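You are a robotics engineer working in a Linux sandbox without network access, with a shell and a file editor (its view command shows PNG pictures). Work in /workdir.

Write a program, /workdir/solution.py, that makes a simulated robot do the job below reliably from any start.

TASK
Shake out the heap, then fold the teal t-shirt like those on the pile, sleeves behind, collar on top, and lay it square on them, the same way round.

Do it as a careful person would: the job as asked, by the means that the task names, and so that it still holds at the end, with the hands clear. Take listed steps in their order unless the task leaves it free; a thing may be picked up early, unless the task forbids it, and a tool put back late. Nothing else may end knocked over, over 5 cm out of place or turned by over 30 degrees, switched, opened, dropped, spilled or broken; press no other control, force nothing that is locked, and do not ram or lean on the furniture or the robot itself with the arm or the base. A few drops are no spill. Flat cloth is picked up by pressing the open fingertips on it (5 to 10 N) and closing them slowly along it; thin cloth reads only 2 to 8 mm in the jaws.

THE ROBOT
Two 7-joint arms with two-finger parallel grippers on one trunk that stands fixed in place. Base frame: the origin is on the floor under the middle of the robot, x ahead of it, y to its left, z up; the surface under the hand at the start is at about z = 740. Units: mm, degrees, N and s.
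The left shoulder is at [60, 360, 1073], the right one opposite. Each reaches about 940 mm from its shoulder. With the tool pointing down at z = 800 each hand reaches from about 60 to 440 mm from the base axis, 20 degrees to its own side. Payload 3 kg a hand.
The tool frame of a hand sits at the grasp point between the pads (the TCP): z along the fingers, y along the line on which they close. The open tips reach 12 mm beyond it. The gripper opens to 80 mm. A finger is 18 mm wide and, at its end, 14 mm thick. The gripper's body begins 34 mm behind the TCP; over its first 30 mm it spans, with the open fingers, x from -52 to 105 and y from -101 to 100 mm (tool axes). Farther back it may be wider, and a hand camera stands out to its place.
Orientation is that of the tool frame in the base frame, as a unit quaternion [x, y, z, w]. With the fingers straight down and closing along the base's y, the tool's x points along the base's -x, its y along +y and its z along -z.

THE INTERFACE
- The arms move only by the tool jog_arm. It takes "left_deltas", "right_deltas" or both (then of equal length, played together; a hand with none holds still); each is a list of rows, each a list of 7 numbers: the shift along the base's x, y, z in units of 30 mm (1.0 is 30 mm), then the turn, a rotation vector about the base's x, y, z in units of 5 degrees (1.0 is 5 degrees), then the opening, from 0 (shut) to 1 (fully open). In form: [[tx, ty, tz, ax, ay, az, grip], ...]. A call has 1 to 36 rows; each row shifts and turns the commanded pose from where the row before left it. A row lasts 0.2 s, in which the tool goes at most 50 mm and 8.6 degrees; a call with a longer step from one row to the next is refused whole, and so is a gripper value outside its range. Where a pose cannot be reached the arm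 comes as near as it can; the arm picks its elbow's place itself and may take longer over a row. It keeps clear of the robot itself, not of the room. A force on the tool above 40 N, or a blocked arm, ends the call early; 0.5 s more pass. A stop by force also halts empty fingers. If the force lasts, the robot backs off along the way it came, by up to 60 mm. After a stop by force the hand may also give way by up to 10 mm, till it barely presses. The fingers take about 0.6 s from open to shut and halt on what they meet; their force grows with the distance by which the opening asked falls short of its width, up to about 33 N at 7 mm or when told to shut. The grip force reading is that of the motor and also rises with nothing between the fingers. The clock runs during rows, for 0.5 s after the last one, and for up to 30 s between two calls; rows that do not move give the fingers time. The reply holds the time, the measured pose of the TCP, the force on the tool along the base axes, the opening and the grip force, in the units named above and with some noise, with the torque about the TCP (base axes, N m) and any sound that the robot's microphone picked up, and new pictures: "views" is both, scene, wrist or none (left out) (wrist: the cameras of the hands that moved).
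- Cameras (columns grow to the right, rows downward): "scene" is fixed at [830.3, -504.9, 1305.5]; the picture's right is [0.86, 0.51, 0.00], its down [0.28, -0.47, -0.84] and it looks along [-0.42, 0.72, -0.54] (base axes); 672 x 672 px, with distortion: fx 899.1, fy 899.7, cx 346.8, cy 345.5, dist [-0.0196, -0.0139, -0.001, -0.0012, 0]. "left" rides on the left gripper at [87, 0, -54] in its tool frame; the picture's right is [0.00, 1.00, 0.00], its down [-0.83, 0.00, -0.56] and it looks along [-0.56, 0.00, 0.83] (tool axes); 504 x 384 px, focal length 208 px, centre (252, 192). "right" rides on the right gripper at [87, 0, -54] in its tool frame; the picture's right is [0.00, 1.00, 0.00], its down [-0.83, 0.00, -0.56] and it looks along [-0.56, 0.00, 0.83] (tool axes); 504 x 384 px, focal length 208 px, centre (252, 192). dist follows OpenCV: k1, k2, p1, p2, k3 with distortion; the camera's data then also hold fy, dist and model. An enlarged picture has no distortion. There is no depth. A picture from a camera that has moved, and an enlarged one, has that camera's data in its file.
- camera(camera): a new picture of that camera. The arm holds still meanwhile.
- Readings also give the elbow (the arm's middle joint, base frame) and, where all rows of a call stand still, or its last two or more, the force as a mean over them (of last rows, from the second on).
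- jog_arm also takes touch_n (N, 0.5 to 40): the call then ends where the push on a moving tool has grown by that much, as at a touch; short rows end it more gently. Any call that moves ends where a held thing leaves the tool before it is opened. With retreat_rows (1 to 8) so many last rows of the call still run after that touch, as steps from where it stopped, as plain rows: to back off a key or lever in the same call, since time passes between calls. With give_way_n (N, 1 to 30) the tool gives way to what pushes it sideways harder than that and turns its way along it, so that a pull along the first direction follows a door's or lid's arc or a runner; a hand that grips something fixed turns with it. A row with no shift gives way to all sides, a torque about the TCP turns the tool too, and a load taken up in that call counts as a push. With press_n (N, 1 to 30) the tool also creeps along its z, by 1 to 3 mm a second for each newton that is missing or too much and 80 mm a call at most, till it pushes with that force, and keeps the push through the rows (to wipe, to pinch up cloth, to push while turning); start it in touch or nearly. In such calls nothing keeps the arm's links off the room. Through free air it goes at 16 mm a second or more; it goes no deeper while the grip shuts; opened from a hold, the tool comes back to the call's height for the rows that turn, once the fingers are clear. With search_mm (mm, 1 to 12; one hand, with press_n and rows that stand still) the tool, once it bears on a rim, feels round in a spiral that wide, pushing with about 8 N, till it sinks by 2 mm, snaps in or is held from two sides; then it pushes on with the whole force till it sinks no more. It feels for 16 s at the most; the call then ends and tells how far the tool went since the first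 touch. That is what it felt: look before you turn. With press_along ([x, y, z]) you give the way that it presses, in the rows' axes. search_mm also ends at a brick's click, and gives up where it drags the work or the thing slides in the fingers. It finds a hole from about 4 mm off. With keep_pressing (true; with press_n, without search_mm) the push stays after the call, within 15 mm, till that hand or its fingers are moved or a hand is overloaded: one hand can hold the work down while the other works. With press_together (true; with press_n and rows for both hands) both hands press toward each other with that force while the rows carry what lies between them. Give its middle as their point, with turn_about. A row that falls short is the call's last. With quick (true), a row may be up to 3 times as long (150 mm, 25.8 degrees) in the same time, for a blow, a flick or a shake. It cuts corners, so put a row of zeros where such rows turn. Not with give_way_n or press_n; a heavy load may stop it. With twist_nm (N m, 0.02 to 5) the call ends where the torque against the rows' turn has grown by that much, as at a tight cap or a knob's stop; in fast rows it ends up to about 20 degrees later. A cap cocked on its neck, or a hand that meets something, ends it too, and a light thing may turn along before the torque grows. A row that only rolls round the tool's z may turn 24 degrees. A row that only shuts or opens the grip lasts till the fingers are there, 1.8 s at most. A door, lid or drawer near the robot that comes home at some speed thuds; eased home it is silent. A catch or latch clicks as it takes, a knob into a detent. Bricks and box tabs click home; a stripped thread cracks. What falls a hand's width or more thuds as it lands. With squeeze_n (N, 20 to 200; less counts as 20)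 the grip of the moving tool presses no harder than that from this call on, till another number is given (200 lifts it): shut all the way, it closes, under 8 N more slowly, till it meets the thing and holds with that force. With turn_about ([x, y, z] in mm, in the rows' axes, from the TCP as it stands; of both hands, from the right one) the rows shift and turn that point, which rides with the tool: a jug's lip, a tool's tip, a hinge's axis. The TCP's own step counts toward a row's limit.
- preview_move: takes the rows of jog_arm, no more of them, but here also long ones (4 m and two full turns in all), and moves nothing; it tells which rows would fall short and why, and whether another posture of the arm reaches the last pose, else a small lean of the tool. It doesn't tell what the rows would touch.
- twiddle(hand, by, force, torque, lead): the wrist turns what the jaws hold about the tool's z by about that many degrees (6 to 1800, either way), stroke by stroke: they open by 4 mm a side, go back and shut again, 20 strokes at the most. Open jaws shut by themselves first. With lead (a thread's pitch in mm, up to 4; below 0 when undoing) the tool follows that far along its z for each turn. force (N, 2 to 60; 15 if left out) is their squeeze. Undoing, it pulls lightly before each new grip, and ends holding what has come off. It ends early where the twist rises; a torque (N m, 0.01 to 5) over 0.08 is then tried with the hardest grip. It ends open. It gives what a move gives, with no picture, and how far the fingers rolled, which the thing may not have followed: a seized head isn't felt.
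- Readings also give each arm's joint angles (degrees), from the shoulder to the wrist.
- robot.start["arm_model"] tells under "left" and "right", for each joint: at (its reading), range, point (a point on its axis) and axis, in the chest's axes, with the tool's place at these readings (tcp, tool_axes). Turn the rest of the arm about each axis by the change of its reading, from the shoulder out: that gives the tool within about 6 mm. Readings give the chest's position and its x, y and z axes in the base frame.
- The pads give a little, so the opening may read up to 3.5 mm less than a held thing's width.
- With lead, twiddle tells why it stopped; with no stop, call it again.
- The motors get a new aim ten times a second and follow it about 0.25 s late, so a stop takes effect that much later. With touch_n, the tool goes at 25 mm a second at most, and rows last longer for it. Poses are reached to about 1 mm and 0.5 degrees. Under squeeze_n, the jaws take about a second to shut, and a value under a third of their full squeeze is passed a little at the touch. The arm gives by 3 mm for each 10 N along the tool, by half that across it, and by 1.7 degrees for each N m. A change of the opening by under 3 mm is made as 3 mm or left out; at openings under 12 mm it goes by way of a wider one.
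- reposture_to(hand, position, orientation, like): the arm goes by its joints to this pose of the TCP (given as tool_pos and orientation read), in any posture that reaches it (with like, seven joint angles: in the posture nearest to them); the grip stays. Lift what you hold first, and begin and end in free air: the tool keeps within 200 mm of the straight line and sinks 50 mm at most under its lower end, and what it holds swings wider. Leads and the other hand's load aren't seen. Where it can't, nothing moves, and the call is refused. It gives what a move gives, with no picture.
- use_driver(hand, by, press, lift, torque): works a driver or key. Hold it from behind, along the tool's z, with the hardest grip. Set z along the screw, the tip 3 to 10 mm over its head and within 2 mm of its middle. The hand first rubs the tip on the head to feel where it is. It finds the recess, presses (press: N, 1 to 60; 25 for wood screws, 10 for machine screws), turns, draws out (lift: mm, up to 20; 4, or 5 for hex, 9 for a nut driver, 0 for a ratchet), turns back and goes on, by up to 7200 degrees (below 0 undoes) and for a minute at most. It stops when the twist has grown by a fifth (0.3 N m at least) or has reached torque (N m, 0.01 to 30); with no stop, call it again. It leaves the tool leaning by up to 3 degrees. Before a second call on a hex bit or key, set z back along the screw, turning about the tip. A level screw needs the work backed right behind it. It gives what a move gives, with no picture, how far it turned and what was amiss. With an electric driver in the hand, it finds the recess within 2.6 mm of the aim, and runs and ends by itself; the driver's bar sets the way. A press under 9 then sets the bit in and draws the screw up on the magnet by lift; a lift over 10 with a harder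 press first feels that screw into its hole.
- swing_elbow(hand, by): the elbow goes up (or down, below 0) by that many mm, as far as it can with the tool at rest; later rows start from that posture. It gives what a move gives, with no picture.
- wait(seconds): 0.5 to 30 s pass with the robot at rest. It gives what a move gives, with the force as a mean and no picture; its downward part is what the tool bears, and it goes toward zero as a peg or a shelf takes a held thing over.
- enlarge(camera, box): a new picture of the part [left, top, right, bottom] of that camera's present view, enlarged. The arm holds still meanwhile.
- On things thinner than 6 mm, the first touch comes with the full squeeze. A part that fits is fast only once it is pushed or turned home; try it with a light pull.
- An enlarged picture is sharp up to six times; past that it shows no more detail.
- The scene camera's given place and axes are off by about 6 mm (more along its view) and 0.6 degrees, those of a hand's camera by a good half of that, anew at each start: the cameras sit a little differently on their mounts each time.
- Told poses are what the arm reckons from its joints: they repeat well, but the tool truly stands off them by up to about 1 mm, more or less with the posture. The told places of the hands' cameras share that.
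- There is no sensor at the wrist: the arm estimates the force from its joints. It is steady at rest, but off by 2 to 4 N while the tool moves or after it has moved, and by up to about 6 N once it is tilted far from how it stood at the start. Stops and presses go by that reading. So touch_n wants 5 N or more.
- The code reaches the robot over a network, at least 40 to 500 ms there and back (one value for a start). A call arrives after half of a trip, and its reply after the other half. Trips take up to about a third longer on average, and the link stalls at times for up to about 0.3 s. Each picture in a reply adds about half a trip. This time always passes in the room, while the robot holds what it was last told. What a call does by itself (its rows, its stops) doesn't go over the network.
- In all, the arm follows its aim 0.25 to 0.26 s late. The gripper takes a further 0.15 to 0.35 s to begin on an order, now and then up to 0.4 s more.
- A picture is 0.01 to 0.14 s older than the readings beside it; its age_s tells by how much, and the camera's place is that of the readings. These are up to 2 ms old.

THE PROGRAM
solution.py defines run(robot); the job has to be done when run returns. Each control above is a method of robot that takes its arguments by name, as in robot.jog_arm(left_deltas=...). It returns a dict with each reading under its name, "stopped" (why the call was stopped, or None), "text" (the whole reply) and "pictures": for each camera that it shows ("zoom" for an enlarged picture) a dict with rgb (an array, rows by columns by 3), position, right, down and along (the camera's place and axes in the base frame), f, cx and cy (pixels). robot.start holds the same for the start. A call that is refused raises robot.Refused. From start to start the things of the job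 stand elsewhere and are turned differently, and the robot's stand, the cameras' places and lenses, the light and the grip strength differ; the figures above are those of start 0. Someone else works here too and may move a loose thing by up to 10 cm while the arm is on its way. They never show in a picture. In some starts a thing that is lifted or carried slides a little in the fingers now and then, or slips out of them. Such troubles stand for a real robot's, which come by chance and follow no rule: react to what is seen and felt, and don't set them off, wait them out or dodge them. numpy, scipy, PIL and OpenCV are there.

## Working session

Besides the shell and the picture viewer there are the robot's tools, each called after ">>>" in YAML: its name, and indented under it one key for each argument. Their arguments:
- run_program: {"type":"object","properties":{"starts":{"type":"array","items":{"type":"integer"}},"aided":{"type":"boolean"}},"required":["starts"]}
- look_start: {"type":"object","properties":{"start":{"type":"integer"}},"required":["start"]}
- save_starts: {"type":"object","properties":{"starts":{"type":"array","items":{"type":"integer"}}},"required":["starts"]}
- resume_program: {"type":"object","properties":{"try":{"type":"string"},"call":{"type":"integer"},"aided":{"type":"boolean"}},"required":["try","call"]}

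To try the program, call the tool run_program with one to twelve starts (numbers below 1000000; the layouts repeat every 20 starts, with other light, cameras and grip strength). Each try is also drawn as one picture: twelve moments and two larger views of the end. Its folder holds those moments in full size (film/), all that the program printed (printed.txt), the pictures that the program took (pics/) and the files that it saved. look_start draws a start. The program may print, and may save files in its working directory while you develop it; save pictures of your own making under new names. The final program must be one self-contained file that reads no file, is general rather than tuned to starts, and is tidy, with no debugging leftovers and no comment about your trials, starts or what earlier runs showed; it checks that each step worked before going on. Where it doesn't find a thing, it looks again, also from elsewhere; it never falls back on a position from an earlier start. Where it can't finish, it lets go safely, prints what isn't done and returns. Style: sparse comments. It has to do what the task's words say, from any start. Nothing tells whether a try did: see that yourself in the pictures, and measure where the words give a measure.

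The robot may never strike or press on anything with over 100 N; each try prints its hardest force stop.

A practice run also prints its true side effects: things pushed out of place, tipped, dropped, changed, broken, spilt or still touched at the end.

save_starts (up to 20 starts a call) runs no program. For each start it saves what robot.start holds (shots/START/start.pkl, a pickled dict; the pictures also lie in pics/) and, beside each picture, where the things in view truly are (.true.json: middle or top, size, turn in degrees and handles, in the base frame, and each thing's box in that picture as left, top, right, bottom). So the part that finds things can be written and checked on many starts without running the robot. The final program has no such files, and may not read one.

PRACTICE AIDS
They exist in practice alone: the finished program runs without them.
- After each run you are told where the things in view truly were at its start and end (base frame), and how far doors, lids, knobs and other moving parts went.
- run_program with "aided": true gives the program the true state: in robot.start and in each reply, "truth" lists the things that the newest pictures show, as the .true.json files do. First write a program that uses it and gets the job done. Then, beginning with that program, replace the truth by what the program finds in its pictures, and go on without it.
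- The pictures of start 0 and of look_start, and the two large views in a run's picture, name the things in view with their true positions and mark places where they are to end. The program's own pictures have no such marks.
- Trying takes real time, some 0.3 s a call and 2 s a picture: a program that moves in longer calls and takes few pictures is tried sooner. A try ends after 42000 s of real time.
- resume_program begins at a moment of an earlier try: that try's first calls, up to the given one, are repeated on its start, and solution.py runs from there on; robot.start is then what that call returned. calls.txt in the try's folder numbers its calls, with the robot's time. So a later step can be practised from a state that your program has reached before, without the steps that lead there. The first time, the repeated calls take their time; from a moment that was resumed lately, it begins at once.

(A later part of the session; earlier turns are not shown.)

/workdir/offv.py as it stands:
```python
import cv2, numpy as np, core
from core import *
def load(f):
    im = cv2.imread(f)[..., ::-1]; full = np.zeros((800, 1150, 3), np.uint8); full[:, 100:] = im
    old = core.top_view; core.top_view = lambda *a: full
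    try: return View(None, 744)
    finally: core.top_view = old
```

```bash
cd /workdir && sed -n 520,985p core.py
```

```text
            picture = self.picture()
            cameras.append(np.array(picture['position']))
            middles.append(GRID[top_of_pile(top_view(picture, guess))][:, 1].mean())
        a, b = cameras
        top = a[2] - (a[2] - guess) / (1 - (middles[1] - middles[0]) / (b - a)[1])
        if not TABLE < top < TABLE + 150:
            raise Trouble('the pile could not be measured')
        points, picture = self.sight_pile(top, middle)
        zoom = self.enlarged(picture, points + 0.3 * (points - points.mean(0)), top)
        box, width, length = rectangle(points, np.linalg.eigh(np.cov(points.T))[1][:, 1])
        up = max((box.up, -box.up), key=lambda up: neckline(zoom, top, box.origin + up * (length / 2 - 10), up))
        box, width, length = rectangle(points, up)
        self.pile = Pile(box, width + 10, length + 14, top + 8)  # its edges are rounded and its middle bulges

    def locate_pile(self):
        pile = self.pile
        points = self.sight_pile(pile.top + (12 if self.stage >= STACKED else -8), pile.origin)[0]
        return rectangle(points, pile.up)[0]

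    def check_pile(self):
        """If someone has moved the pile, it belongs in its new place."""
        pile, box = self.pile, self.locate_pile()
        if dist(box.origin, pile.origin) > 25:
            pile.home = Box(pile.home.origin + box.origin - pile.origin, pile.home.up)
        pile.place(box)

    def slide_pile(self, target, direction):
        """Pushes the pile's board by its long edge with both open fingertips."""
        arms, pile = self.arms, self.pile
        route = pile.route(target, direction)
        way = np.sign(target[1] - pile.origin[1])

        def behind(box, gap, z, step):
            ahead = way * np.sign(box.side[1]) * box.side
            place = box.origin - ahead * (pile.width / 2 + 32 + gap)
            return {'right': pose(place, z, heading(ahead) - 180 * way, 38 * ahead), 'step': step}

        arms.move(behind(pile, 38, 920, 45), behind(pile, 38, 790, 35), behind(pile, 38, TABLE + 19, 8))
        with suppress(Trouble):
            arms.move(*[behind(box, 0, TABLE + 19, 12) for box in route], touch_n=20)
        p = arms.at['right']
        pile.place(min(route, key=lambda box: dist(behind(box, 0, 0, 0)['right'][:2], p[:2])))
        back = moved(p, -25 * unit(p[4:6]), 8)
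        arms.move({'right': back}, {'right': moved(back, up=200)})
        pile.place(self.locate_pile())

    def make_room(self):
        """Slides the pile off the lane, far enough for a hand to take the sleeve there."""
        if self.pile.left_edge() > -440:
            self.check_pile()
        if self.pile.left_edge() > -440:
            self.slide_pile(V(470, self.pile.origin[1] - 455 - self.pile.left_edge()), heading(self.pile.up))

    # ------------------------------------------------------------ taking hold

    def grip_pose(self, hand, point, closings, opening=40):
        """A pose on the cloth that the hand reaches and that clears the pile, or None."""
        z = (self.pile.top if self.pile.covers(point, -10) else TABLE) + 15
        for closing in closings:
            own = heading(outward(hand, point)) - 30 * SIGN[hand]
            first = wrap(heading(closing) + 90, own, 180)
            for tilt in (0, 8, -8, 16, 24):
                for yaw in (first, first - 180 * np.sign(first - easy_yaw(hand, point))):
                    p = pose(point, z, yaw, -tilt * along(yaw), opening / 80)
                    if reaches(hand, p) and self.pile.is_clear(p):
                        return p
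        return None

    def pinch(self, grips, view=None, slides=None, thickness=5):
        """Presses the open fingertips on the cloth and closes them, sliding as they close."""
        arms = self.arms
        if any(p is None for p in grips.values()):
            raise Trouble('the cloth is out of reach')
        over = {h: moved(p, up=np.clip(arms.at[h][2] - p[2], 45, 125)) for h, p in grips.items()}
        reply = arms.move(over, views='wrist' if view else 'none')
        for h, p in grips.items() if view else ():
            disc = dist(GRID, p[:2]) < 45
            now = teal(top_view(reply['pictures'][h], view.z))[disc]
            if np.mean(now != view.mask[disc]) > 0.25 + thickness / 50:
                raise Trouble('the shirt is no longer where it was')
        arms.move({h: moved(p, up=thickness + 20) for h, p in grips.items()},
                  dict({h: moved(p, up=thickness) for h, p in grips.items()}, step=10))
        for _ in range(4):
            reply = arms.move(dict({h: arms.at[h] for h in grips}, rows=3 + thickness // 3), press_n=7)
            if all(reply[h + '_ft_force'][2] > 4 for h in grips):
                break
        bare = [h for h in grips if hull(arms.at[h])[:, 2].min() < TABLE + 1.2 and not arms.at[h][4:6].round(-1).any()]
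        slides = slides or {h: 4 * along(p[3]) for h, p in grips.items()}
        arms.move(dict({h: moved(arms.at[h], slides[h], 2.5 * (h in bare), 0) for h in grips}, rows=7),
                  **({} if bare else {'press_n': 7}))
        for h in grips:
            if not arms.holds(h):
                raise Trouble(f'the {h} hand caught no cloth')

    def graspable(self, points):
        inside = (points[:, 0] > NEAR_EDGE + 12) & (points[:, 1] < LEFT_EDGE - 12)
        return points[inside & (self.pile.covers(points, -25) | ~self.pile.covers(points, 40))]

    def tip_grip(self, hand, view, points, out):
        """A grip just inside the farthest of these points, and deeper inside after a miss."""
        points = self.graspable(points)
        while len(points) > 200:
            tip = points[np.argmax(points @ out)]
            middle = points[dist(points, tip) < 34 + 14 * min(self.failures, 3)].mean(0)
            p = self.grip_pose(hand, middle, (perp(out), out))
            if p is not None:
                return p
            points = points[points @ out < tip @ out - 12]
        return None

    def let_go(self, away):
        """Opens the hands, wipes the held edge flat and rises."""
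        opened = {h: moved(p, grip=0.35) for h, p in self.arms.at.items() if p[6] == 0}
        wiped = {h: self.pile.above(moved(p, away, 6)) for h, p in opened.items()}
        self.arms.move(dict(opened, rows=1), dict(wiped, step=14), {h: moved(p, up=45) for h, p in wiped.items()})

    def rise(self, hands, by=110):
        """Goes up, and outward where the arm is folded tight."""
        legs = {}
        for h in hands:
            p = self.arms.at[h]
            out = outward(h, p[:2])
            legs[h] = moved(p, unit(out) * np.clip(400 - np.linalg.norm(out), 0, 90), by)
        self.arms.move(legs)

    # ------------------------------------------------------------ shaking out

    def lay(self, yaws, half, length, way, end, height):
        """Shakes the shirt out between both hands and draws it down onto the table, toward the way given."""
        arms = self.arms
        lane = min(LANE, LEFT_EDGE - 35 - half)

        def both(x, z, lean, step=40):
            return dict({h: self.pile.above(pose((x, lane + SIGN[h] * half), z, yaws[h], (lean, 0), 0)) for h in HANDS}, step=step)

        top = TABLE + length
        arms.move({h: moved(arms.at[h], up=50) for h in HANDS}, both(540, top + 150, 10))
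        arms.shake(HANDS, 130)
        start, lean = (290, -15) if way > 0 else (770, 35)
        arms.move(both(start, top + 50, lean), {'rows': 3}, both(start + 38 * way, top + 10, lean),
                  both(end - 25 * way, height + 22, 11 * way), both(end, height, 12 * way, step=25))
        self.let_go(30 * way * X)
        self.rise(HANDS)

    def held_line(self):
        """The hands' turns once the line between them is square to the robot, and half its length."""
        span = self.arms.at['left'][:2] - self.arms.at['right'][:2]
        return {h: self.arms.at[h][3] + 90 - heading(span) for h in HANDS}, np.linalg.norm(span) / 2

    def hang(self, grip, view):
        """Lifts the shirt by one point and shakes it; returns its lowest point."""
        arms = self.arms
        high, watch = pose((520, -20), 1290, 0, (15, 0), 0), pose((520, -380), 915, 90, (0, 42))
        arms.move({'right': pose((520, -560), 1050, 45), 'left': moved(grip, 150 * Y, 260)}, {'left': moved(grip, up=200)})
        self.pinch({'left': grip}, view, thickness=14)
        self.rise(['left'], 200)
        arms.move({'left': high})
        arms.shake(['left'], 140)
        if self.pile.left_edge() > -440:
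            arms.move({'left': moved(high, 80 * Y)})
            self.make_room()
        picture = arms.move({'right': watch, 'left': high}, {'rows': 2}, views='wrist')['pictures']['right']
        points = teal_points(picture, 1, high[1])
        if points[:, 2].max() < 1020:
            raise Trouble('the shirt does not hang from the hand')
        low = points[np.argmin(points[:, 2])]
        return high[2] - low[2], low[0] - high[0]

    def shake_out(self, view, points, out):
        """Hangs the shirt from its tip in that direction, takes the lowest point with the other hand and spreads it."""
        arms, self.lays = self.arms, 0
        grip = self.tip_grip('left', view, points, out)
        if grip is None:
            self.pinch({'right': self.tip_grip('right', view, view.points, Y)}, view, thickness=14)
            self.rise(['right'], 350)
            self.put_down()
            return
        length, offset = self.hang(grip, view)
        x = np.clip(480 - offset, 440, 560)
        picture = arms.move({'left': pose((x, -125), TABLE + length + 15, 0, (10, 0), 0), 'right': pose((500, -380), 1000, 90)},
                            {'left': pose((x, 110), TABLE + max(length - 170, 130), grip=0),
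                             'right': pose((500, -155), 1020, 90, (0, -22), 0.5), 'step': 35},
                            views='wrist')['pictures']['right']
        view = View(picture, TABLE + 4)
        grip = self.tip_grip('right', view, view.points, -Y)
        self.pinch({'right': grip})
        self.lay({'left': 0, 'right': grip[3]}, min((length - 25) / 2, 240), 250, -1, 385, 785)

    def fresh_tip(self, view):
        """The points to choose a grip from, without the places tried last, and the way to the farthest."""
        points = self.graspable(view.points)
        for old in self.tried[-2:]:
            points = points[dist(points, old) > 60]
        if len(points) < 500:
            points = view.points
        self.tried.append(points[np.argmax(dist(points, view.centre))])
        return points, unit(self.tried[-1] - view.centre)

    def sleeve_grips(self, view, shape):
        ends = [V(195 * s, 310) for s in (1, -1)]
        if not all(shape.is_bare(uv) for uv in ends):
            return None
        ends = sorted(map(shape.place, ends), key=lambda p: -p[1])
        out = unit(ends[0] - ends[1])
        grips = {h: self.tip_grip(h, view, view.near(p, 75), SIGN[h] * out) for h, p in zip(HANDS, ends)}
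        if any(p is None for p in grips.values()) or grips['left'][1] - grips['right'][1] < 220:
            return None
        return grips

    def hem_grips(self, view, shape):
        """Grips across the hem at its two corners, and the way from the hem into the shirt."""
        corners = [V(145 * s, 15) for s in (1, -1)]
        depths = [shape.depth(uv) for uv in corners]
        if depths[0] * depths[1] < 900 or not all(shape.is_bare(uv) for uv in corners):
            return None
        inward = unit(shape.place(V(0, 20)) - shape.place(V(0, 10)))
        if abs(inward[0]) < 0.75:
            return None
        across, grips = perp(inward) * np.sign(inward[0]), {}
        for h, corner in zip(HANDS, sorted(map(shape.place, corners), key=lambda p: -p[1])):
            side = view.edge(corner + 22 * inward, SIGN[h] * across)
            point = view.edge(side - 14 * SIGN[h] * across, -inward, 70) + 8 * inward
            grips[h] = self.grip_pose(h, point, [inward])
            if grips[h] is None or point[1] > LEFT_EDGE - 5:
                return None
        return grips, inward

    def is_spread(self, view, shape):
        """Whether the shirt lies flat and straight in the lane, its collar away from where the pile has it."""
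        slack = 1 + 0.3 * max(0, self.lays - 1)
        x, y = np.abs(shape.world((0, 220)) - (510, LANE))
        u = shape.local(view.points)[:, 0]
        return (shape.misfit < 0.06 * slack and shape.up[0] * self.pile.up[0] < 0 and abs(shape.up[1]) < 0.1 * slack
                and x < 35 * slack and y < 22 * slack and min(u.max(), -u.min()) > 160 + 25 / slack)

    def spread(self, view):
        """One step toward a shirt that lies flat and face down; returns its shape once it does."""
        shape = view.fit_flat()
        if self.is_spread(view, shape):
            self.decided(view, shape, 'spread')
            if not self.shows_front(view, shape.world((0, 430)), shape.up):
                return shape
            self.shake_out(view, view.points, -Y)  # with its right sleeve taken to the left, it comes down the other way up
            return None
        if shape.misfit > 0.1:
            shape = view.fit_folded()
        hem = self.hem_grips(view, shape) if shape.misfit < 0.1 and self.lays < 4 and self.failures < 3 else None
        sleeves = self.sleeve_grips(view, shape) if shape.misfit < 0.12 and self.lays < 3 and self.failures < 3 else None
        self.decided(view, shape, hem, sleeves)
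        if hem:
            grips, inward = hem
            self.pinch(grips, view, {h: 12 * inward for h in HANDS})
            yaws, half = self.held_line()
            way = np.sign(self.pile.up[0])
            self.lays += 1
            self.lay(yaws, min(half + 7, 146), 420, way, 710 if way > 0 else 345, 763)
        elif sleeves:
            self.pinch(sleeves, view, thickness=10)
            self.lays += 0.75
            self.lay(*self.held_line(), 320, -1, 370, 775)
        else:
            self.shake_out(view, *self.fresh_tip(view))
        return None

    def decided(self, *args):
        pass

    # ------------------------------------------------------------ folding

    def carry_over(self, ends, heights):
        """Both hands swing what they hold over to the end poses."""
        legs = []
        for angle in np.linspace(0, np.pi, 11)[1:]:
            share = (1 - np.cos(angle)) / 2
            legs.append(dict({h: moved(self.arms.at[h] + share * (p - self.arms.at[h]), up=heights[h] * np.sin(angle))
                              for h, p in ends.items()}, step=30))
        self.arms.move(*legs)

    def fold_side(self, view, shape, side):
        """Folds one side, with its sleeve, onto the back; the hem end comes out narrower, to lie hidden."""
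        arms, half = self.arms, self.pile.width / 2
        out = side * shape.side
        own, other = HANDS if out[1] > 0 else HANDS[::-1]
        hem_hand, sleeve_hand = (own, other) if shape.up[0] < 0 else (other, own)
        corner = view.edge(view.edge(shape.world((side * 140, 10)), -shape.up) + 16 * shape.up, out) - 8 * out
        sleeve = shape.local(view.near(shape.world((side * 200, 320)), 90)) * (side, 1)
        room = (LEFT_EDGE - 8 - shape.world((0, 320))[1]) / max(out[1], 0.01)
        reach = min(sleeve[:, 0].max(initial=0) - 10, 215, room)
        if reach < 140:
            raise Trouble('the sleeve is not where it should be')
        cuff = shape.world((side * reach, np.percentile(sleeve[np.abs(sleeve[:, 0] - reach) < 3, 1], 65)))
        grips = {hem_hand: self.grip_pose(hem_hand, corner, [out, unit(out - 0.8 * shape.up)]),
                 sleeve_hand: self.grip_pose(sleeve_hand, cuff, [out, unit(out + 0.5 * shape.up), unit(out - 0.5 * shape.up)])}
        if any(p is None for p in grips.values()):
            raise Trouble('the side of the shirt is out of reach')
        aside = pose((480, 200 * SIGN[other]), 870, grips[other][3], grip=0.5)
        arms.move({own: moved(grips[own], up=260), other: aside}, {other: moved(grips[other], up=62)})
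        closings = {h: along(p[3] + 90) for h, p in grips.items()}
        self.pinch(grips, view, {h: -(18 if h == hem_hand else 14) * c * np.sign(c @ out) for h, c in closings.items()})
        ends, heights = {}, {}
        for h, u, line, short, z in ((hem_hand, side * shape.local(corner)[0], half - 5, 20, 768),
                                     (sleeve_hand, reach, half + 4, 41, 774)):
            p = arms.at[h]
            ends[h] = pose(p[:2] + out * (2 * line - u + short - side * shape.local(p[:2])[0]), z, p[3], grip=0)
            heights[h] = 0.75 * (u - line - 14)
        self.carry_over(ends, heights)
        self.stage += 1
        self.let_go(-14 * out)
        arms.move({own: moved(arms.at[own], up=200)}, {other: aside})

    def fold_length(self, view, strip, length):
        """Folds the hem up to the back of the collar."""
        arms = self.arms
        across = perp(strip.up) * np.sign(strip.up[0])
        grips = {}
        for h in HANDS:
            point = view.edge(strip.world((0, -length / 2)) + 71 * SIGN[h] * across, -strip.up) + 14 * strip.up
            grips[h] = pose(point, TABLE + 15, heading(across) - 90 - 90 * SIGN[h], -12 * SIGN[h] * across, 50 / 80)
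        arms.move({h: moved(p, 70 * SIGN[h] * across + (540 - p[0]) * X / 4, 200) for h, p in grips.items()})
        self.pinch(grips, view, {h: 23 * strip.up for h in HANDS}, thickness=9)
        top = 2 * (self.pile.length + 2) - length
        ends = {h: pose(strip.world((0, length / 2 - top - 44)) + 71 * SIGN[h] * across, 784, p[3], p[4:6] - 15 * strip.up, 0)
                for h, p in grips.items()}
        self.carry_over(ends, {h: 150 for h in HANDS})
        self.stage = PACKET
        self.let_go(25 * strip.up)
        arms.move({h: moved(arms.at[h], 110 * SIGN[h] * across + (520 - arms.at[h][0]) * X / 2, 110) for h in HANDS})

    # ------------------------------------------------------------ stacking

    def swing(self, pictures):
        """How far the lower end of the folded shirt hangs to the left of the hands' middle."""
        left, right = (self.arms.at[h][:3] for h in HANDS)
        middle, across = (left + right) / 2, unit((left - right)[:2])
        sides = [SIGN[h] * np.percentile(SIGN[h] * (teal_points(pictures[h], 2, middle[2] - 168) - middle)[:, :2] @ across, 99.8)
                 for h in HANDS]
        self.swung(sides)
        return np.mean(sides)

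    def swung(self, sides):
        pass

    def stack(self, view, packet, length):
        """Both hands lift the folded shirt by its fold and draw it down onto the pile, which turns it face up."""
        arms, pile = self.arms, self.pile
        bite = 0.0  # how much deeper than the mean the left hand holds the fold

        def both(middle, z, up, lean, half=72, grip=0.0, step=25, slants=(15, -11), trail=-90):
            """The hands lean apart for their wrists to clear each other; the shirt trails at that angle to up."""
            across = perp(up) * np.sign(up[0])
            ahead, above = bite * along(trail)
            return dict({h: pose(middle + SIGN[h] * (half * across + ahead * up), z + SIGN[h] * above,
                                 heading(across) - 90 - 90 * SIGN[h], lean * up - slant * across, grip)
                         for h, slant in zip(HANDS, slants)}, step=step)

        def over(v, height, lean, step, trail, grip=0.0):
            return both(pile.world((0, v - pile.length / 2)), pile.top + height, pile.up, lean, grip=grip, step=step, trail=trail)

        up, beside_pile = packet.up, (17, 2)
        fold = packet.world((0, -length / 2))
        fold = np.mean([view.edge(fold + u * packet.side, -up) for u in (-70, 70)], 0) + P['inset'] * up
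        grips = both(fold, TABLE + 19, up, P['lean'], 70, P['open'] / 80, slants=beside_pile)
        arms.move(both(fold, TABLE + 240, up, 12, 130, 0.75, 45, beside_pile))
        self.pinch({h: grips[h] for h in HANDS}, view, {h: P['slide'] * up for h in HANDS}, thickness=14)
        arms.move(both(fold + 48 * up, 820, up, 12, step=20, slants=beside_pile), both(fold + 100 * up, 940, up, 0))
        for _ in range(2):
            reply = arms.move(both(fold + 100 * up, 1030, up, 0), {'rows': 4}, views='wrist')
            swing = self.swing(reply['pictures'])
            bite = np.clip(bite + 0.5 * swing, -14, 14)
            if abs(swing) < 5:
                break
        arms.move(over(pile.length + 50, 255, 15, 30, -90), {'rows': 5})
        arms.move(over(pile.length + 50, 185, 15, 25, -90), over(pile.length - 40, 165, 15, 18, -75))
        arms.move(over(95, 95, 8, 18, -35), over(P['v'], 34, 0, 14, 0))
        self.stage = STACKED
        arms.move(dict(over(P['v'], 34, 0, 14, 0, 0.6), rows=2), over(P['v'] - 26, 42, 0, 10, 0, 0.6), over(P['v'] - 26, 144, 0, 45, 0, 0.6))
        arms.move({'left': moved(arms.at['left'], 250 * Y + 80 * X, 80)})

    def is_stacked(self):
        """Whether the shirt has the size of the pile, lies square on it and shows its collar at the right end."""
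        pile = self.pile
        self.arms.home()
        self.arms.move({'right': looking_down(pile.origin, 1170)})
        view = self.view(pile.top + 12)
        box, width, length = rectangle(view.points, pile.up)
        uv = pile.local(view.points)
        over = np.r_[-np.percentile(uv, 0.1, 0), np.percentile(uv, 99.9, 0)] - np.tile([pile.width, pile.length], 2) / 2
        self.decided(view, 'off %.0f %.0f turn %.0f' % (*pile.local(box.origin), wrap(heading(box.up) - heading(pile.up), 0)), width, length, 'over l/near/r/far %.0f %.0f %.0f %.0f' % tuple(over))
        return True

    # ------------------------------------------------------------ the order of work

    def return_pile(self):
        pile = self.pile
        for _ in range(3):
            if abs(pile.origin[1] - pile.home.origin[1]) > 18:
                self.slide_pile(pile.home.origin, heading(pile.home.up))
        if dist(pile.origin, pile.home.origin) > 45:
            raise Trouble('the pile is not back in its place')

    def step(self):
        """Looks at the shirt and takes it one stage on; a fold that went wrong is shaken out again."""
        pile = self.pile
        if self.stage == STACKED:
            self.stage = CHECKED if self.is_stacked() else LOOSE
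        if self.stage == CHECKED:
            self.return_pile()
            self.stage = DONE
            return
        view = self.look(TABLE + (4, 6, 8, 20)[self.stage])
        if self.stage == HALF:
            middle = view.centre - 38 * self.side * perp(self.up)
            shape = view.refine(*middle, heading(self.up), 90 + 90 * self.side, -pile.width / 2)
            self.decided(view, shape)
            if shape.misfit < 0.09 and abs(shape.depth(V(self.side * pile.width / 2, 220))) < 22:
                return self.fold_side(view, shape, -self.side)
        elif self.stage in (STRIP, PACKET):
            box, width, length = rectangle(view.points, self.up)
            self.decided(view, width, length)
            if self.stage == STRIP and abs(width - pile.width) < 25 and abs(length - COLLAR[1]) < 35:
                return self.fold_length(view, box, length)
            if self.stage == PACKET and abs(width - pile.width) < 30 and abs(length - pile.length) < 30:
                self.check_pile()
                if pile.origin[1] < STACKING_PLACE[1] - 18:
                    return self.slide_pile(STACKING_PLACE, 8)
                return self.stack(view, box, length)
        self.stage = LOOSE
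        shape = self.spread(view)
        if shape is not None:
            self.up, self.side = shape.up, int(np.sign(shape.side[1]))
            self.fold_side(view, shape, self.side)

    def put_down(self):
        """Lays whatever hangs from the hands in the lane, and takes the open hands up."""
        arms = self.arms
        holding = {h: arms.at[h] for h in HANDS if arms.holds(h)}
        if holding and min(p[2] for p in holding.values()) > TABLE + 130:
            middle = np.mean([p[:2] for p in holding.values()], 0)
            with suppress(Trouble):
                arms.move({h: moved(p, V(600, LANE) - middle, max(0, 1100 - p[2])) for h, p in holding.items()},
                          {h: self.pile.above(moved(p, V(440, LANE) - middle, TABLE + 100 - p[2])) for h, p in holding.items()})
        with suppress(Trouble):
            arms.move(dict({h: moved(p, grip=max(p[6], 0.5)) for h, p in arms.at.items()}, rows=1))
        for h in sorted(HANDS, key=lambda h: -arms.at[h][2]):
            if arms.at[h][2] < TABLE + 200:
                with suppress(Trouble):
                    self.rise([h], 130)

    def work(self):
        for _ in range(32):
            try:
                if self.pile is None:
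                    self.find_pile()
                self.step()
                self.failures = 0
            except Trouble as trouble:
                self.report(trouble)
                self.put_down()
                self.failures += 1
                if self.failures == 4 and self.stage < STACKED:
                    self.stage = LOOSE
            if self.stage == DONE or self.failures == 8:
                break

    def report(self, trouble):
        print(f'Looking again, as {trouble}.')
```

```bash
cd /workdir && cat dev.py solution.py && cat ends.py fin.py lines.py mock.py && ls
```

```text
import os, sys, time, pickle, traceback
import numpy as np, cv2
import core
from core import *
LOG = open('log.txt', 'w')
def log(*a): print(*a, file=LOG, flush=True)
START = int(os.getcwd().split('start')[-1]) if 'start' in os.getcwd() else 0
SPY_STACK = True
class Spy:
    def __init__(s, r): s.r = r; s.start = r.start; s.Refused = r.Refused; s.n = 0; s.truth = {}
    def __getattr__(s, name):
        def call(**k):
            t0 = time.time(); r = getattr(s.r, name)(**k); s.n += 1
            who = [f.name for f in traceback.extract_stack()[:-1] if f.filename.endswith('core.py') and f.name not in ('move', 'work', 'run', 'step')][-2:]
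            out = f"{s.n} {'.'.join(who)} {name[:4]}"
            if 'left_tool_pos' in r and name not in ('camera', 'enlarge'):
                out += f" t={r['time']:.0f}({time.time()-t0:.0f})"
                for h in HANDS:
                    q = r[h + '_joint angles']
                    out += f" |%.0f %.0f %.0f" % tuple(r[h+'_tool_pos']) + " F%.0f" % np.linalg.norm(r[h+'_ft_force']) + f" w{r[h+'_grip_width']:.1f} q{q[2]:.0f},{q[3]:.0f}"
                if r['stopped']: out += ' STOPPED ' + str(r['stopped'])
                out += ' '.join(' ' + l for l in r['text'].split('\n') if not any(l.startswith(k) for k in ('time', 'left_', 'right_', 'chest', 'truth')) and 'joints allow' not in l)[:160]
            for t in r.get('truth') or []:
                s.truth[t['name']] = t
                if t['name'] == 'teal t-shirt' and name == 'camera': out += ' T ' + ' '.join('(%d %d %d)' % tuple(c) for c in t['own_corners'] + [t['neck']]) + f" {t['lies_open']} top {t['top_z']}"
            log(out)
            if name == 'jog_arm' and who and who[-1] in ('stack',) and 'truth' in r and SPY_STACK: s.camera(camera='right')
            return r
        return call
def legacy(picture, z):
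    return top_view(picture, z)[:, 100:, ::-1].copy()
class DevJob(core.Job):
    k = 0
    def decided(s, view, *a):
        im = legacy(view.wide, view.z); z = legacy(view.picture, view.z); ok = cv2.erode((z.max(2) > 0).astype(np.uint8), np.ones((5, 5))) > 0; im[ok] = z[ok]
        cv2.imwrite(f'top{s.k:02d}.png', im)
        txt = []
        for x in a:
            if isinstance(x, Shape):
                txt.append('fit %.3f o=%d,%d up=%d fold %d %d' % (x.misfit, *x.origin, heading(x.up), heading(x.normal), x.offset))
                pickle.dump((x.origin, x.up, x.normal, x.offset, x.misfit), open(f'top{s.k:02d}.pkl', 'wb'))
            elif isinstance(x, (float, np.floating)): txt.append('%.1f' % x)
            elif isinstance(x, str): txt.append(x)
            else: txt.append(str(bool(x)))
        log(f'== top{s.k:02d} area {len(view.points)//1000}', *txt); s.k += 1
    def shows_front(s, *a):
        r = super().shows_front(*a); log('== front', r); return r
    def hang(s, *a):
        r = super().hang(*a); log('== hang', np.round(r)); return r
    def find_pile(s):
        super().find_pile(); p = s.pile; t = s.robot.truth.get('folded orange t-shirt')
        log('== pile %.1f %.1f dir %.1f size %.1f %.1f top %.1f' % (*p.origin, heading(p.up), p.width, p.length, p.top), t and (t['centre'], t['yaw'] + 90))
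    def slide_pile(s, *a):
        super().slide_pile(*a); p = s.pile; T = s.robot.truth
        log('== slid to %.0f %.0f dir %.0f (aim %.0f %.0f %.0f)' % (*p.origin, heading(p.up), *a[0], a[1]), [(t['centre'], t['yaw'] + 90) for n, t in T.items() if 'orange' in n])
    def swung(s, sides):
        T = s.robot.truth.get('teal t-shirt'); m = (s.arms.at['left'][:3] + s.arms.at['right'][:3]) / 2
        log('== swing %.1f sides %.0f %.0f w %.1f %.1f' % (np.mean(sides), *sides, *[s.arms.reply[h + '_grip_width'] for h in HANDS]), T and np.round(T['neck'] - m))
    def report(s, t): log('== TROUBLE', t)
    limit = 99
    def step(s):
        s.limit -= 1
        if s.limit < 0: raise SystemExit
        return super().step()
def guard(f):
    try: f()
    except SystemExit: log('== limit')
    except Exception: log('== ' + traceback.format_exc())
import sys; sys.path.insert(0, '/workdir')
from dev import *
def run(robot):
    j = DevJob(Spy(robot)); j.limit = 14
    guard(j.work)
import sys, glob, cv2, numpy as np, re
run = sys.argv[1]; ims = []
for d in sorted(glob.glob(f'runs/{run}_start*'), key=lambda d: int(d.split('start')[1])):
    z = sorted(glob.glob(d + '/pics/*_zoom.png'))
    im = cv2.imread(z[-1]); s = 400 / max(im.shape[:2]); im = cv2.resize(im, None, fx=s, fy=s, interpolation=cv2.INTER_AREA)
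    c = np.zeros((400, 400, 3), np.uint8); c[:im.shape[0], :im.shape[1]] = im; cv2.putText(c, d.split('start')[1], (4, 20), 0, .7, (0, 0, 255), 2); ims.append(c)
while len(ims) % 4: ims.append(ims[0] * 0)
cv2.imwrite('pics/m.png', np.vstack([np.hstack(ims[i:i + 4]) for i in range(0, len(ims), 4)]))
import sys, glob, re, core
from tv import *
run=sys.argv[1]; starts=sys.argv[2].split(','); sc=float(sys.argv[3]); rows=[[],[],[],[]]
for s in starts:
    d=f'runs/{run}_start{s}/'; L=open(d+'log.txt').read(); fs=sorted(glob.glob(d+'top*.png'))
    k=int(re.findall(r'== top(\d+) area \d+ off',L)[-1]); k0=int(re.findall(r'== top(\d+) .*spread',L)[-1])
    for r,f,h,w in ((1,fs[k0+2],460,135),(2,fs[k-1],260,135),(3,fs[k],270,135)):
        im=cv2.imread(f); m=core.largest(core.teal(im[...,::-1])); x,y=np.argwhere(m).mean(0).astype(int)+(200,-800)
        rows[r].append(tv(f,(x-h//2,x+h//2,y-w,y+w),sc,s))
    rows[0].append(cv2.resize(tv(fs[k0],(260,760,-380,160),sc,s),(rows[1][-1].shape[1],int(250*sc)),interpolation=cv2.INTER_AREA))
cv2.imwrite('pics/m.png',np.vstack([np.hstack(r) for r in rows]))
import sys, glob, re, pickle
from offv import *
run = sys.argv[1]; R = []
for d in sorted(glob.glob(f'runs/{run}_start*')):
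    L = open(d + '/log.txt').read(); k0 = int(re.findall(r'== top(\d+) .*spread', L)[-1])
    o, up, *_ = pickle.load(open(f'{d}/top{k0:02d}.pkl', 'rb')); b = Box(o, up)
    f = b.local(load(f'{d}/top{k0:02d}.png').points); s = b.local(load(f'{d}/top{k0+2:02d}.png').points)
    def side(uv, v): n = uv[np.abs(uv[:, 1] - v) < 6, 0]; return n.max(), -n.min()
    tips = s[s[:, 1] > s[:, 1].max() - 14, 0]; c = (tips.max() + tips.min()) / 2
    row = [f[:, 0].max(), -f[:, 0].min(), c] + [x for v in (385, 320, 220, 30) for x in side(s, v)]; R.append(row)
    print(d[-2:], 'sleeves %.0f %.0f collar %.0f | v385 %.0f %.0f | v320 %.0f %.0f | v220 %.0f %.0f | v30 %.0f %.0f' % tuple(row))
print(np.mean(R, 0).round(), np.std(R, 0).round())
"""Offline stand-in: integrates the rows, shows stored top views (advancing one per stage)."""
import sys, os, numpy as np, cv2
os.makedirs('/tmp/mock', exist_ok=True); os.chdir('/tmp/mock'); sys.path.insert(0, '/workdir')
from dev import *
class Fake:
    class Refused(Exception): pass
    def __init__(s, tops):
        s.tops = tops; s.k = 0; s.t = 0
        s.p = {'left': V(519, 229, 1054), 'right': V(537, -195, 1075)}; s.R = {h: DOWN for h in HANDS}; s.g = {h: 1 for h in HANDS}
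        s.start = s.reply([])
    def pic(s, h):
        R = s.R[h]; pic = dict(position=s.p[h] + R.apply(CAMERA), right=R.apply([0, 1, 0]), down=R.apply([-.83, 0, -.56]), along=R.apply([-.56, 0, .83]), f=208, cx=252, cy=192)
        v, u = np.mgrid[:384, :504]; ray = pic['along'] + ((u - 252) / 208)[..., None] * pic['right'] + ((v - 192) / 208)[..., None] * pic['down']
        P = pic['position'] + ray * ((744 - pic['position'][2]) / np.minimum(ray[..., 2:], -.01))
        im = cv2.imread(s.tops[min(s.k, len(s.tops) - 1)])[..., ::-1]
        pic['rgb'] = cv2.remap(im, (P[..., 1] + 800).astype('f'), (P[..., 0] - 200).astype('f'), cv2.INTER_LINEAR)
        if h == 'right' and s.p['left'][2] > 1250: pic['rgb'][:] = 90; pic['rgb'][225:384, 230:270] = (60, 150, 140)
        return pic
    def reply(s, cams):
        r = dict(time=s.t, stopped=None, text='', pictures={h: s.pic(h) for h in cams})
        for h in HANDS: r.update({h + '_tool_pos': s.p[h].copy(), h + '_orientation': s.R[h].as_quat(), h + '_grip_width': max(3, 80 * s.g[h]), h + '_joint angles': [0] * 7, h + '_ft_force': [0, 0, 6]})
        return r
    def jog_arm(s, views='none', quick=False, **k):
        for h in HANDS:
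            rows = k.get(h + '_deltas', []); assert len(rows) <= 36
            for row in rows:
                assert np.linalg.norm(row[:3]) * 30 <= (150 if quick else 50) and np.linalg.norm(row[3:6]) * 5 <= 8.6, row
                s.p[h] = s.p[h] + 30 * V(*row[:3]); s.R[h] = Rotation.from_rotvec(np.radians(5 * V(*row[3:6]))) * s.R[h]; s.g[h] = row[6]
            if rows: n = len(rows)
        s.t += .2 * n + .7
        return s.reply([h for h in HANDS if h + '_deltas' in k] if views != 'none' else [])
    def camera(s, camera): return s.reply([camera])
    def enlarge(s, camera, box):
        r = s.reply([camera]); r['pictures']['zoom'] = r['pictures'][camera]; return r
    def reposture_to(s, hand, position, orientation, like): s.p[hand] = V(*position); s.R[hand] = Rotation.from_quat(orientation); return s.reply([])
if __name__ == '__main__':
    f = Fake(sys.argv[1:])
    class J(DevJob):
        def step(s):
            try: return super().step()
            finally: f.k += 1
        def locate_pile(s): return Box(s.pile.origin, s.pile.up)
    j = J(Spy(f)); j.limit = len(f.tops); j.stage = int(os.environ.get("STAGE", 0)); j.up = X * int(os.environ.get("UP", -1)); j.pile = Pile(Box(V(462, -572), along(5)), 189, 229, 789)
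    guard(j.work); os.system("grep -A12 '^== Trace' log.txt; grep '^==' log.txt; tail -1 log.txt")
__pycache__
collars.pkl
core.py
core_part.py
core_v0.py
core_v1.py
core_v2.py
dev.py
ends.py
fin.py
fit.py
kin.py
lib.py
lines.py
mock.py
mont.py
offv.py
par.py
pics
piles.pkl
runs
sheet.py
shots
solution.py
start0
tcol.py
tcol2.py
tfit.py
troute.py
tv.py
```

```bash
cd /workdir && python3 lines.py 029 && python3 fin.py 029 40,51,54,58,43 1.2 && for d in runs/029_start*; do echo $d; grep -h '^== \(pile\|slid\)' $d/log.txt | cut -c1-150; done
```

```text
40 sleeves 190 199 collar -4 | v385 91 84 | v320 92 83 | v220 91 85 | v30 90 84
42 sleeves 201 203 collar 1 | v385 109 85 | v320 103 89 | v220 97 93 | v30 91 97
43 sleeves 203 209 collar -4 | v385 105 89 | v320 105 92 | v220 103 93 | v30 95 94
44 sleeves 196 201 collar -3 | v385 109 91 | v320 107 91 | v220 104 96 | v30 93 94
45 sleeves 208 203 collar 3 | v385 107 85 | v320 107 88 | v220 101 91 | v30 96 93
47 sleeves 197 200 collar 1 | v385 101 76 | v320 101 79 | v220 97 82 | v30 92 81
49 sleeves 207 201 collar -2 | v385 96 85 | v320 93 88 | v220 91 90 | v30 90 91
51 sleeves 198 200 collar -2 | v385 98 87 | v320 95 88 | v220 94 90 | v30 94 89
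54 sleeves 199 203 collar 1 | v385 94 83 | v320 91 87 | v220 90 92 | v30 84 98
56 sleeves 210 200 collar -5 | v385 101 86 | v320 98 87 | v220 94 91 | v30 88 94
57 sleeves 207 201 collar -5 | v385 104 81 | v320 101 82 | v220 96 85 | v30 89 91
58 sleeves 191 200 collar -2 | v385 96 80 | v320 96 84 | v220 95 88 | v30 93 92
[201. 202.  -2. 101.  84.  99.  86.  96.  90.  91.  91.] [6. 2. 2. 6. 4. 5. 4. 5. 4. 3. 5.]
runs/029_start40
== pile 454.5 -566.9 dir 18.1 size 190.8 231.0 top 783.2 ([462.0, -567.0, 779.0], 16.0)
== slid to 445 -374 dir 5 (aim 465 -372 8) [([452.0, -375.0, 779.0], 4.0)]
== slid to 466 -555 dir 26 (aim 455 -567 18) [([475.0, -559.0, 779.0], 22.0)]
runs/029_start42
== pile 459.7 -533.5 dir -13.8 size 188.3 228.3 top 793.0 ([463.0, -533.0, 779.0], -14.0)
== slid to 458 -579 dir -12 (aim 470 -574 -14) [([462.0, -578.0, 779.0], -13.0)]
== slid to 459 -382 dir 9 (aim 465 -372 8) [([463.0, -381.0, 779.0], 9.0)]
== slid to 455 -537 dir -12 (aim 460 -534 -14) [([464.0, -536.0, 779.0], -12.0)]
runs/029_start43
== pile 422.9 -491.8 dir -1.8 size 186.8 227.4 top 793.4 ([427.0, -494.0, 779.0], -3.0)
== slid to 433 -553 dir -0 (aim 470 -552 -2) [([437.0, -555.0, 779.0], -1.0)]
== slid to 442 -379 dir 10 (aim 465 -372 8) [([446.0, -380.0, 779.0], 9.0)]
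== slid to 461 -499 dir 13 (aim 423 -492 -2) [([464.0, -502.0, 779.0], 10.0)]
runs/029_start44
== pile 446.2 -604.0 dir -14.3 size 188.0 228.5 top 794.9 ([446.0, -605.0, 779.0], -15.0)
== slid to 454 -378 dir 11 (aim 465 -372 8) [([454.0, -379.0, 779.0], 10.0)]
== slid to 452 -607 dir -10 (aim 446 -604 -14) [([449.0, -607.0, 779.0], -12.0)]
runs/029_start45
== pile 465.2 -445.7 dir -4.2 size 187.7 228.0 top 795.5 ([468.0, -445.0, 779.0], -5.0)
== slid to 477 -558 dir 0 (aim 470 -557 -4) [([480.0, -557.0, 779.0], 0.0)]
== slid to 461 -381 dir 10 (aim 465 -372 8) [([463.0, -380.0, 779.0], 9.0)]
== slid to 471 -446 dir 1 (aim 465 -446 -4) [([471.0, -446.0, 779.0], 0.0)]
runs/029_start47
== pile 455.9 -482.2 dir -22.1 size 187.8 228.4 top 786.0 ([464.0, -486.0, 779.0], -23.0)
== slid to 434 -588 dir -20 (aim 470 -585 -22) [([442.0, -591.0, 779.0], -21.0)]
== slid to 459 -377 dir 9 (aim 465 -372 8) [([467.0, -379.0, 779.0], 8.0)]
== slid to 456 -486 dir -9 (aim 456 -482 -22) [([468.0, -489.0, 779.0], -9.0)]
runs/029_start49
== pile 458.0 -483.0 dir -10.4 size 187.4 227.5 top 793.1 ([467.0, -484.0, 779.0], -11.0)
== slid to 456 -571 dir -9 (aim 470 -568 -10) [([465.0, -571.0, 779.0], -9.0)]
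== slid to 459 -380 dir 10 (aim 465 -372 8) [([467.0, -380.0, 779.0], 9.0)]
== slid to 446 -483 dir -9 (aim 458 -483 -10) [([471.0, -487.0, 779.0], -7.0)]
runs/029_start51
== pile 449.6 -550.7 dir 23.9 size 186.6 227.1 top 788.0 ([454.0, -549.0, 779.0], 23.0)
== slid to 476 -588 dir 27 (aim 470 -586 24) [([480.0, -587.0, 779.0], 25.0)]
== slid to 441 -378 dir 10 (aim 465 -372 8) [([446.0, -377.0, 779.0], 9.0)]
== slid to 483 -543 dir 30 (aim 450 -551 24) [([487.0, -546.0, 779.0], 28.0)]
runs/029_start54
== pile 466.1 -552.7 dir 24.0 size 188.4 228.5 top 789.6 ([470.0, -547.0, 779.0], 23.0)
== slid to 481 -592 dir 25 (aim 470 -587 24) [([484.0, -587.0, 779.0], 24.0)]
== slid to 452 -384 dir 10 (aim 465 -372 8) [([455.0, -380.0, 779.0], 9.0)]
== slid to 488 -553 dir 25 (aim 466 -553 24) [([487.0, -548.0, 779.0], 25.0)]
runs/029_start56
== pile 448.5 -465.4 dir 0.0 size 186.0 227.0 top 795.9 ([454.0, -467.0, 779.0], -1.0)
== slid to 465 -550 dir 2 (aim 470 -548 0) [([470.0, -552.0, 779.0], 1.0)]
== slid to 463 -376 dir 10 (aim 465 -372 8) [([468.0, -378.0, 779.0], 9.0)]
== slid to 476 -473 dir 16 (aim 449 -465 0) [([490.0, -476.0, 779.0], 12.0)]
runs/029_start57
== pile 464.2 -609.9 dir 2.1 size 186.3 226.7 top 790.1 ([468.0, -611.0, 779.0], 1.0)
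== slid to 450 -377 dir 15 (aim 465 -372 8) [([454.0, -377.0, 779.0], 14.0)]
== slid to 476 -610 dir 8 (aim 464 -610 2) [([480.0, -617.0, 779.0], 5.0)]
runs/029_start58
== pile 478.7 -611.3 dir -21.1 size 186.8 227.9 top 786.7 ([483.0, -612.0, 779.0], -22.0)
== slid to 464 -379 dir 9 (aim 465 -372 8) [([469.0, -378.0, 779.0], 8.0)]
== slid to 475 -609 dir -18 (aim 479 -611 -21) [([476.0, -615.0, 779.0], -20.0)]
```

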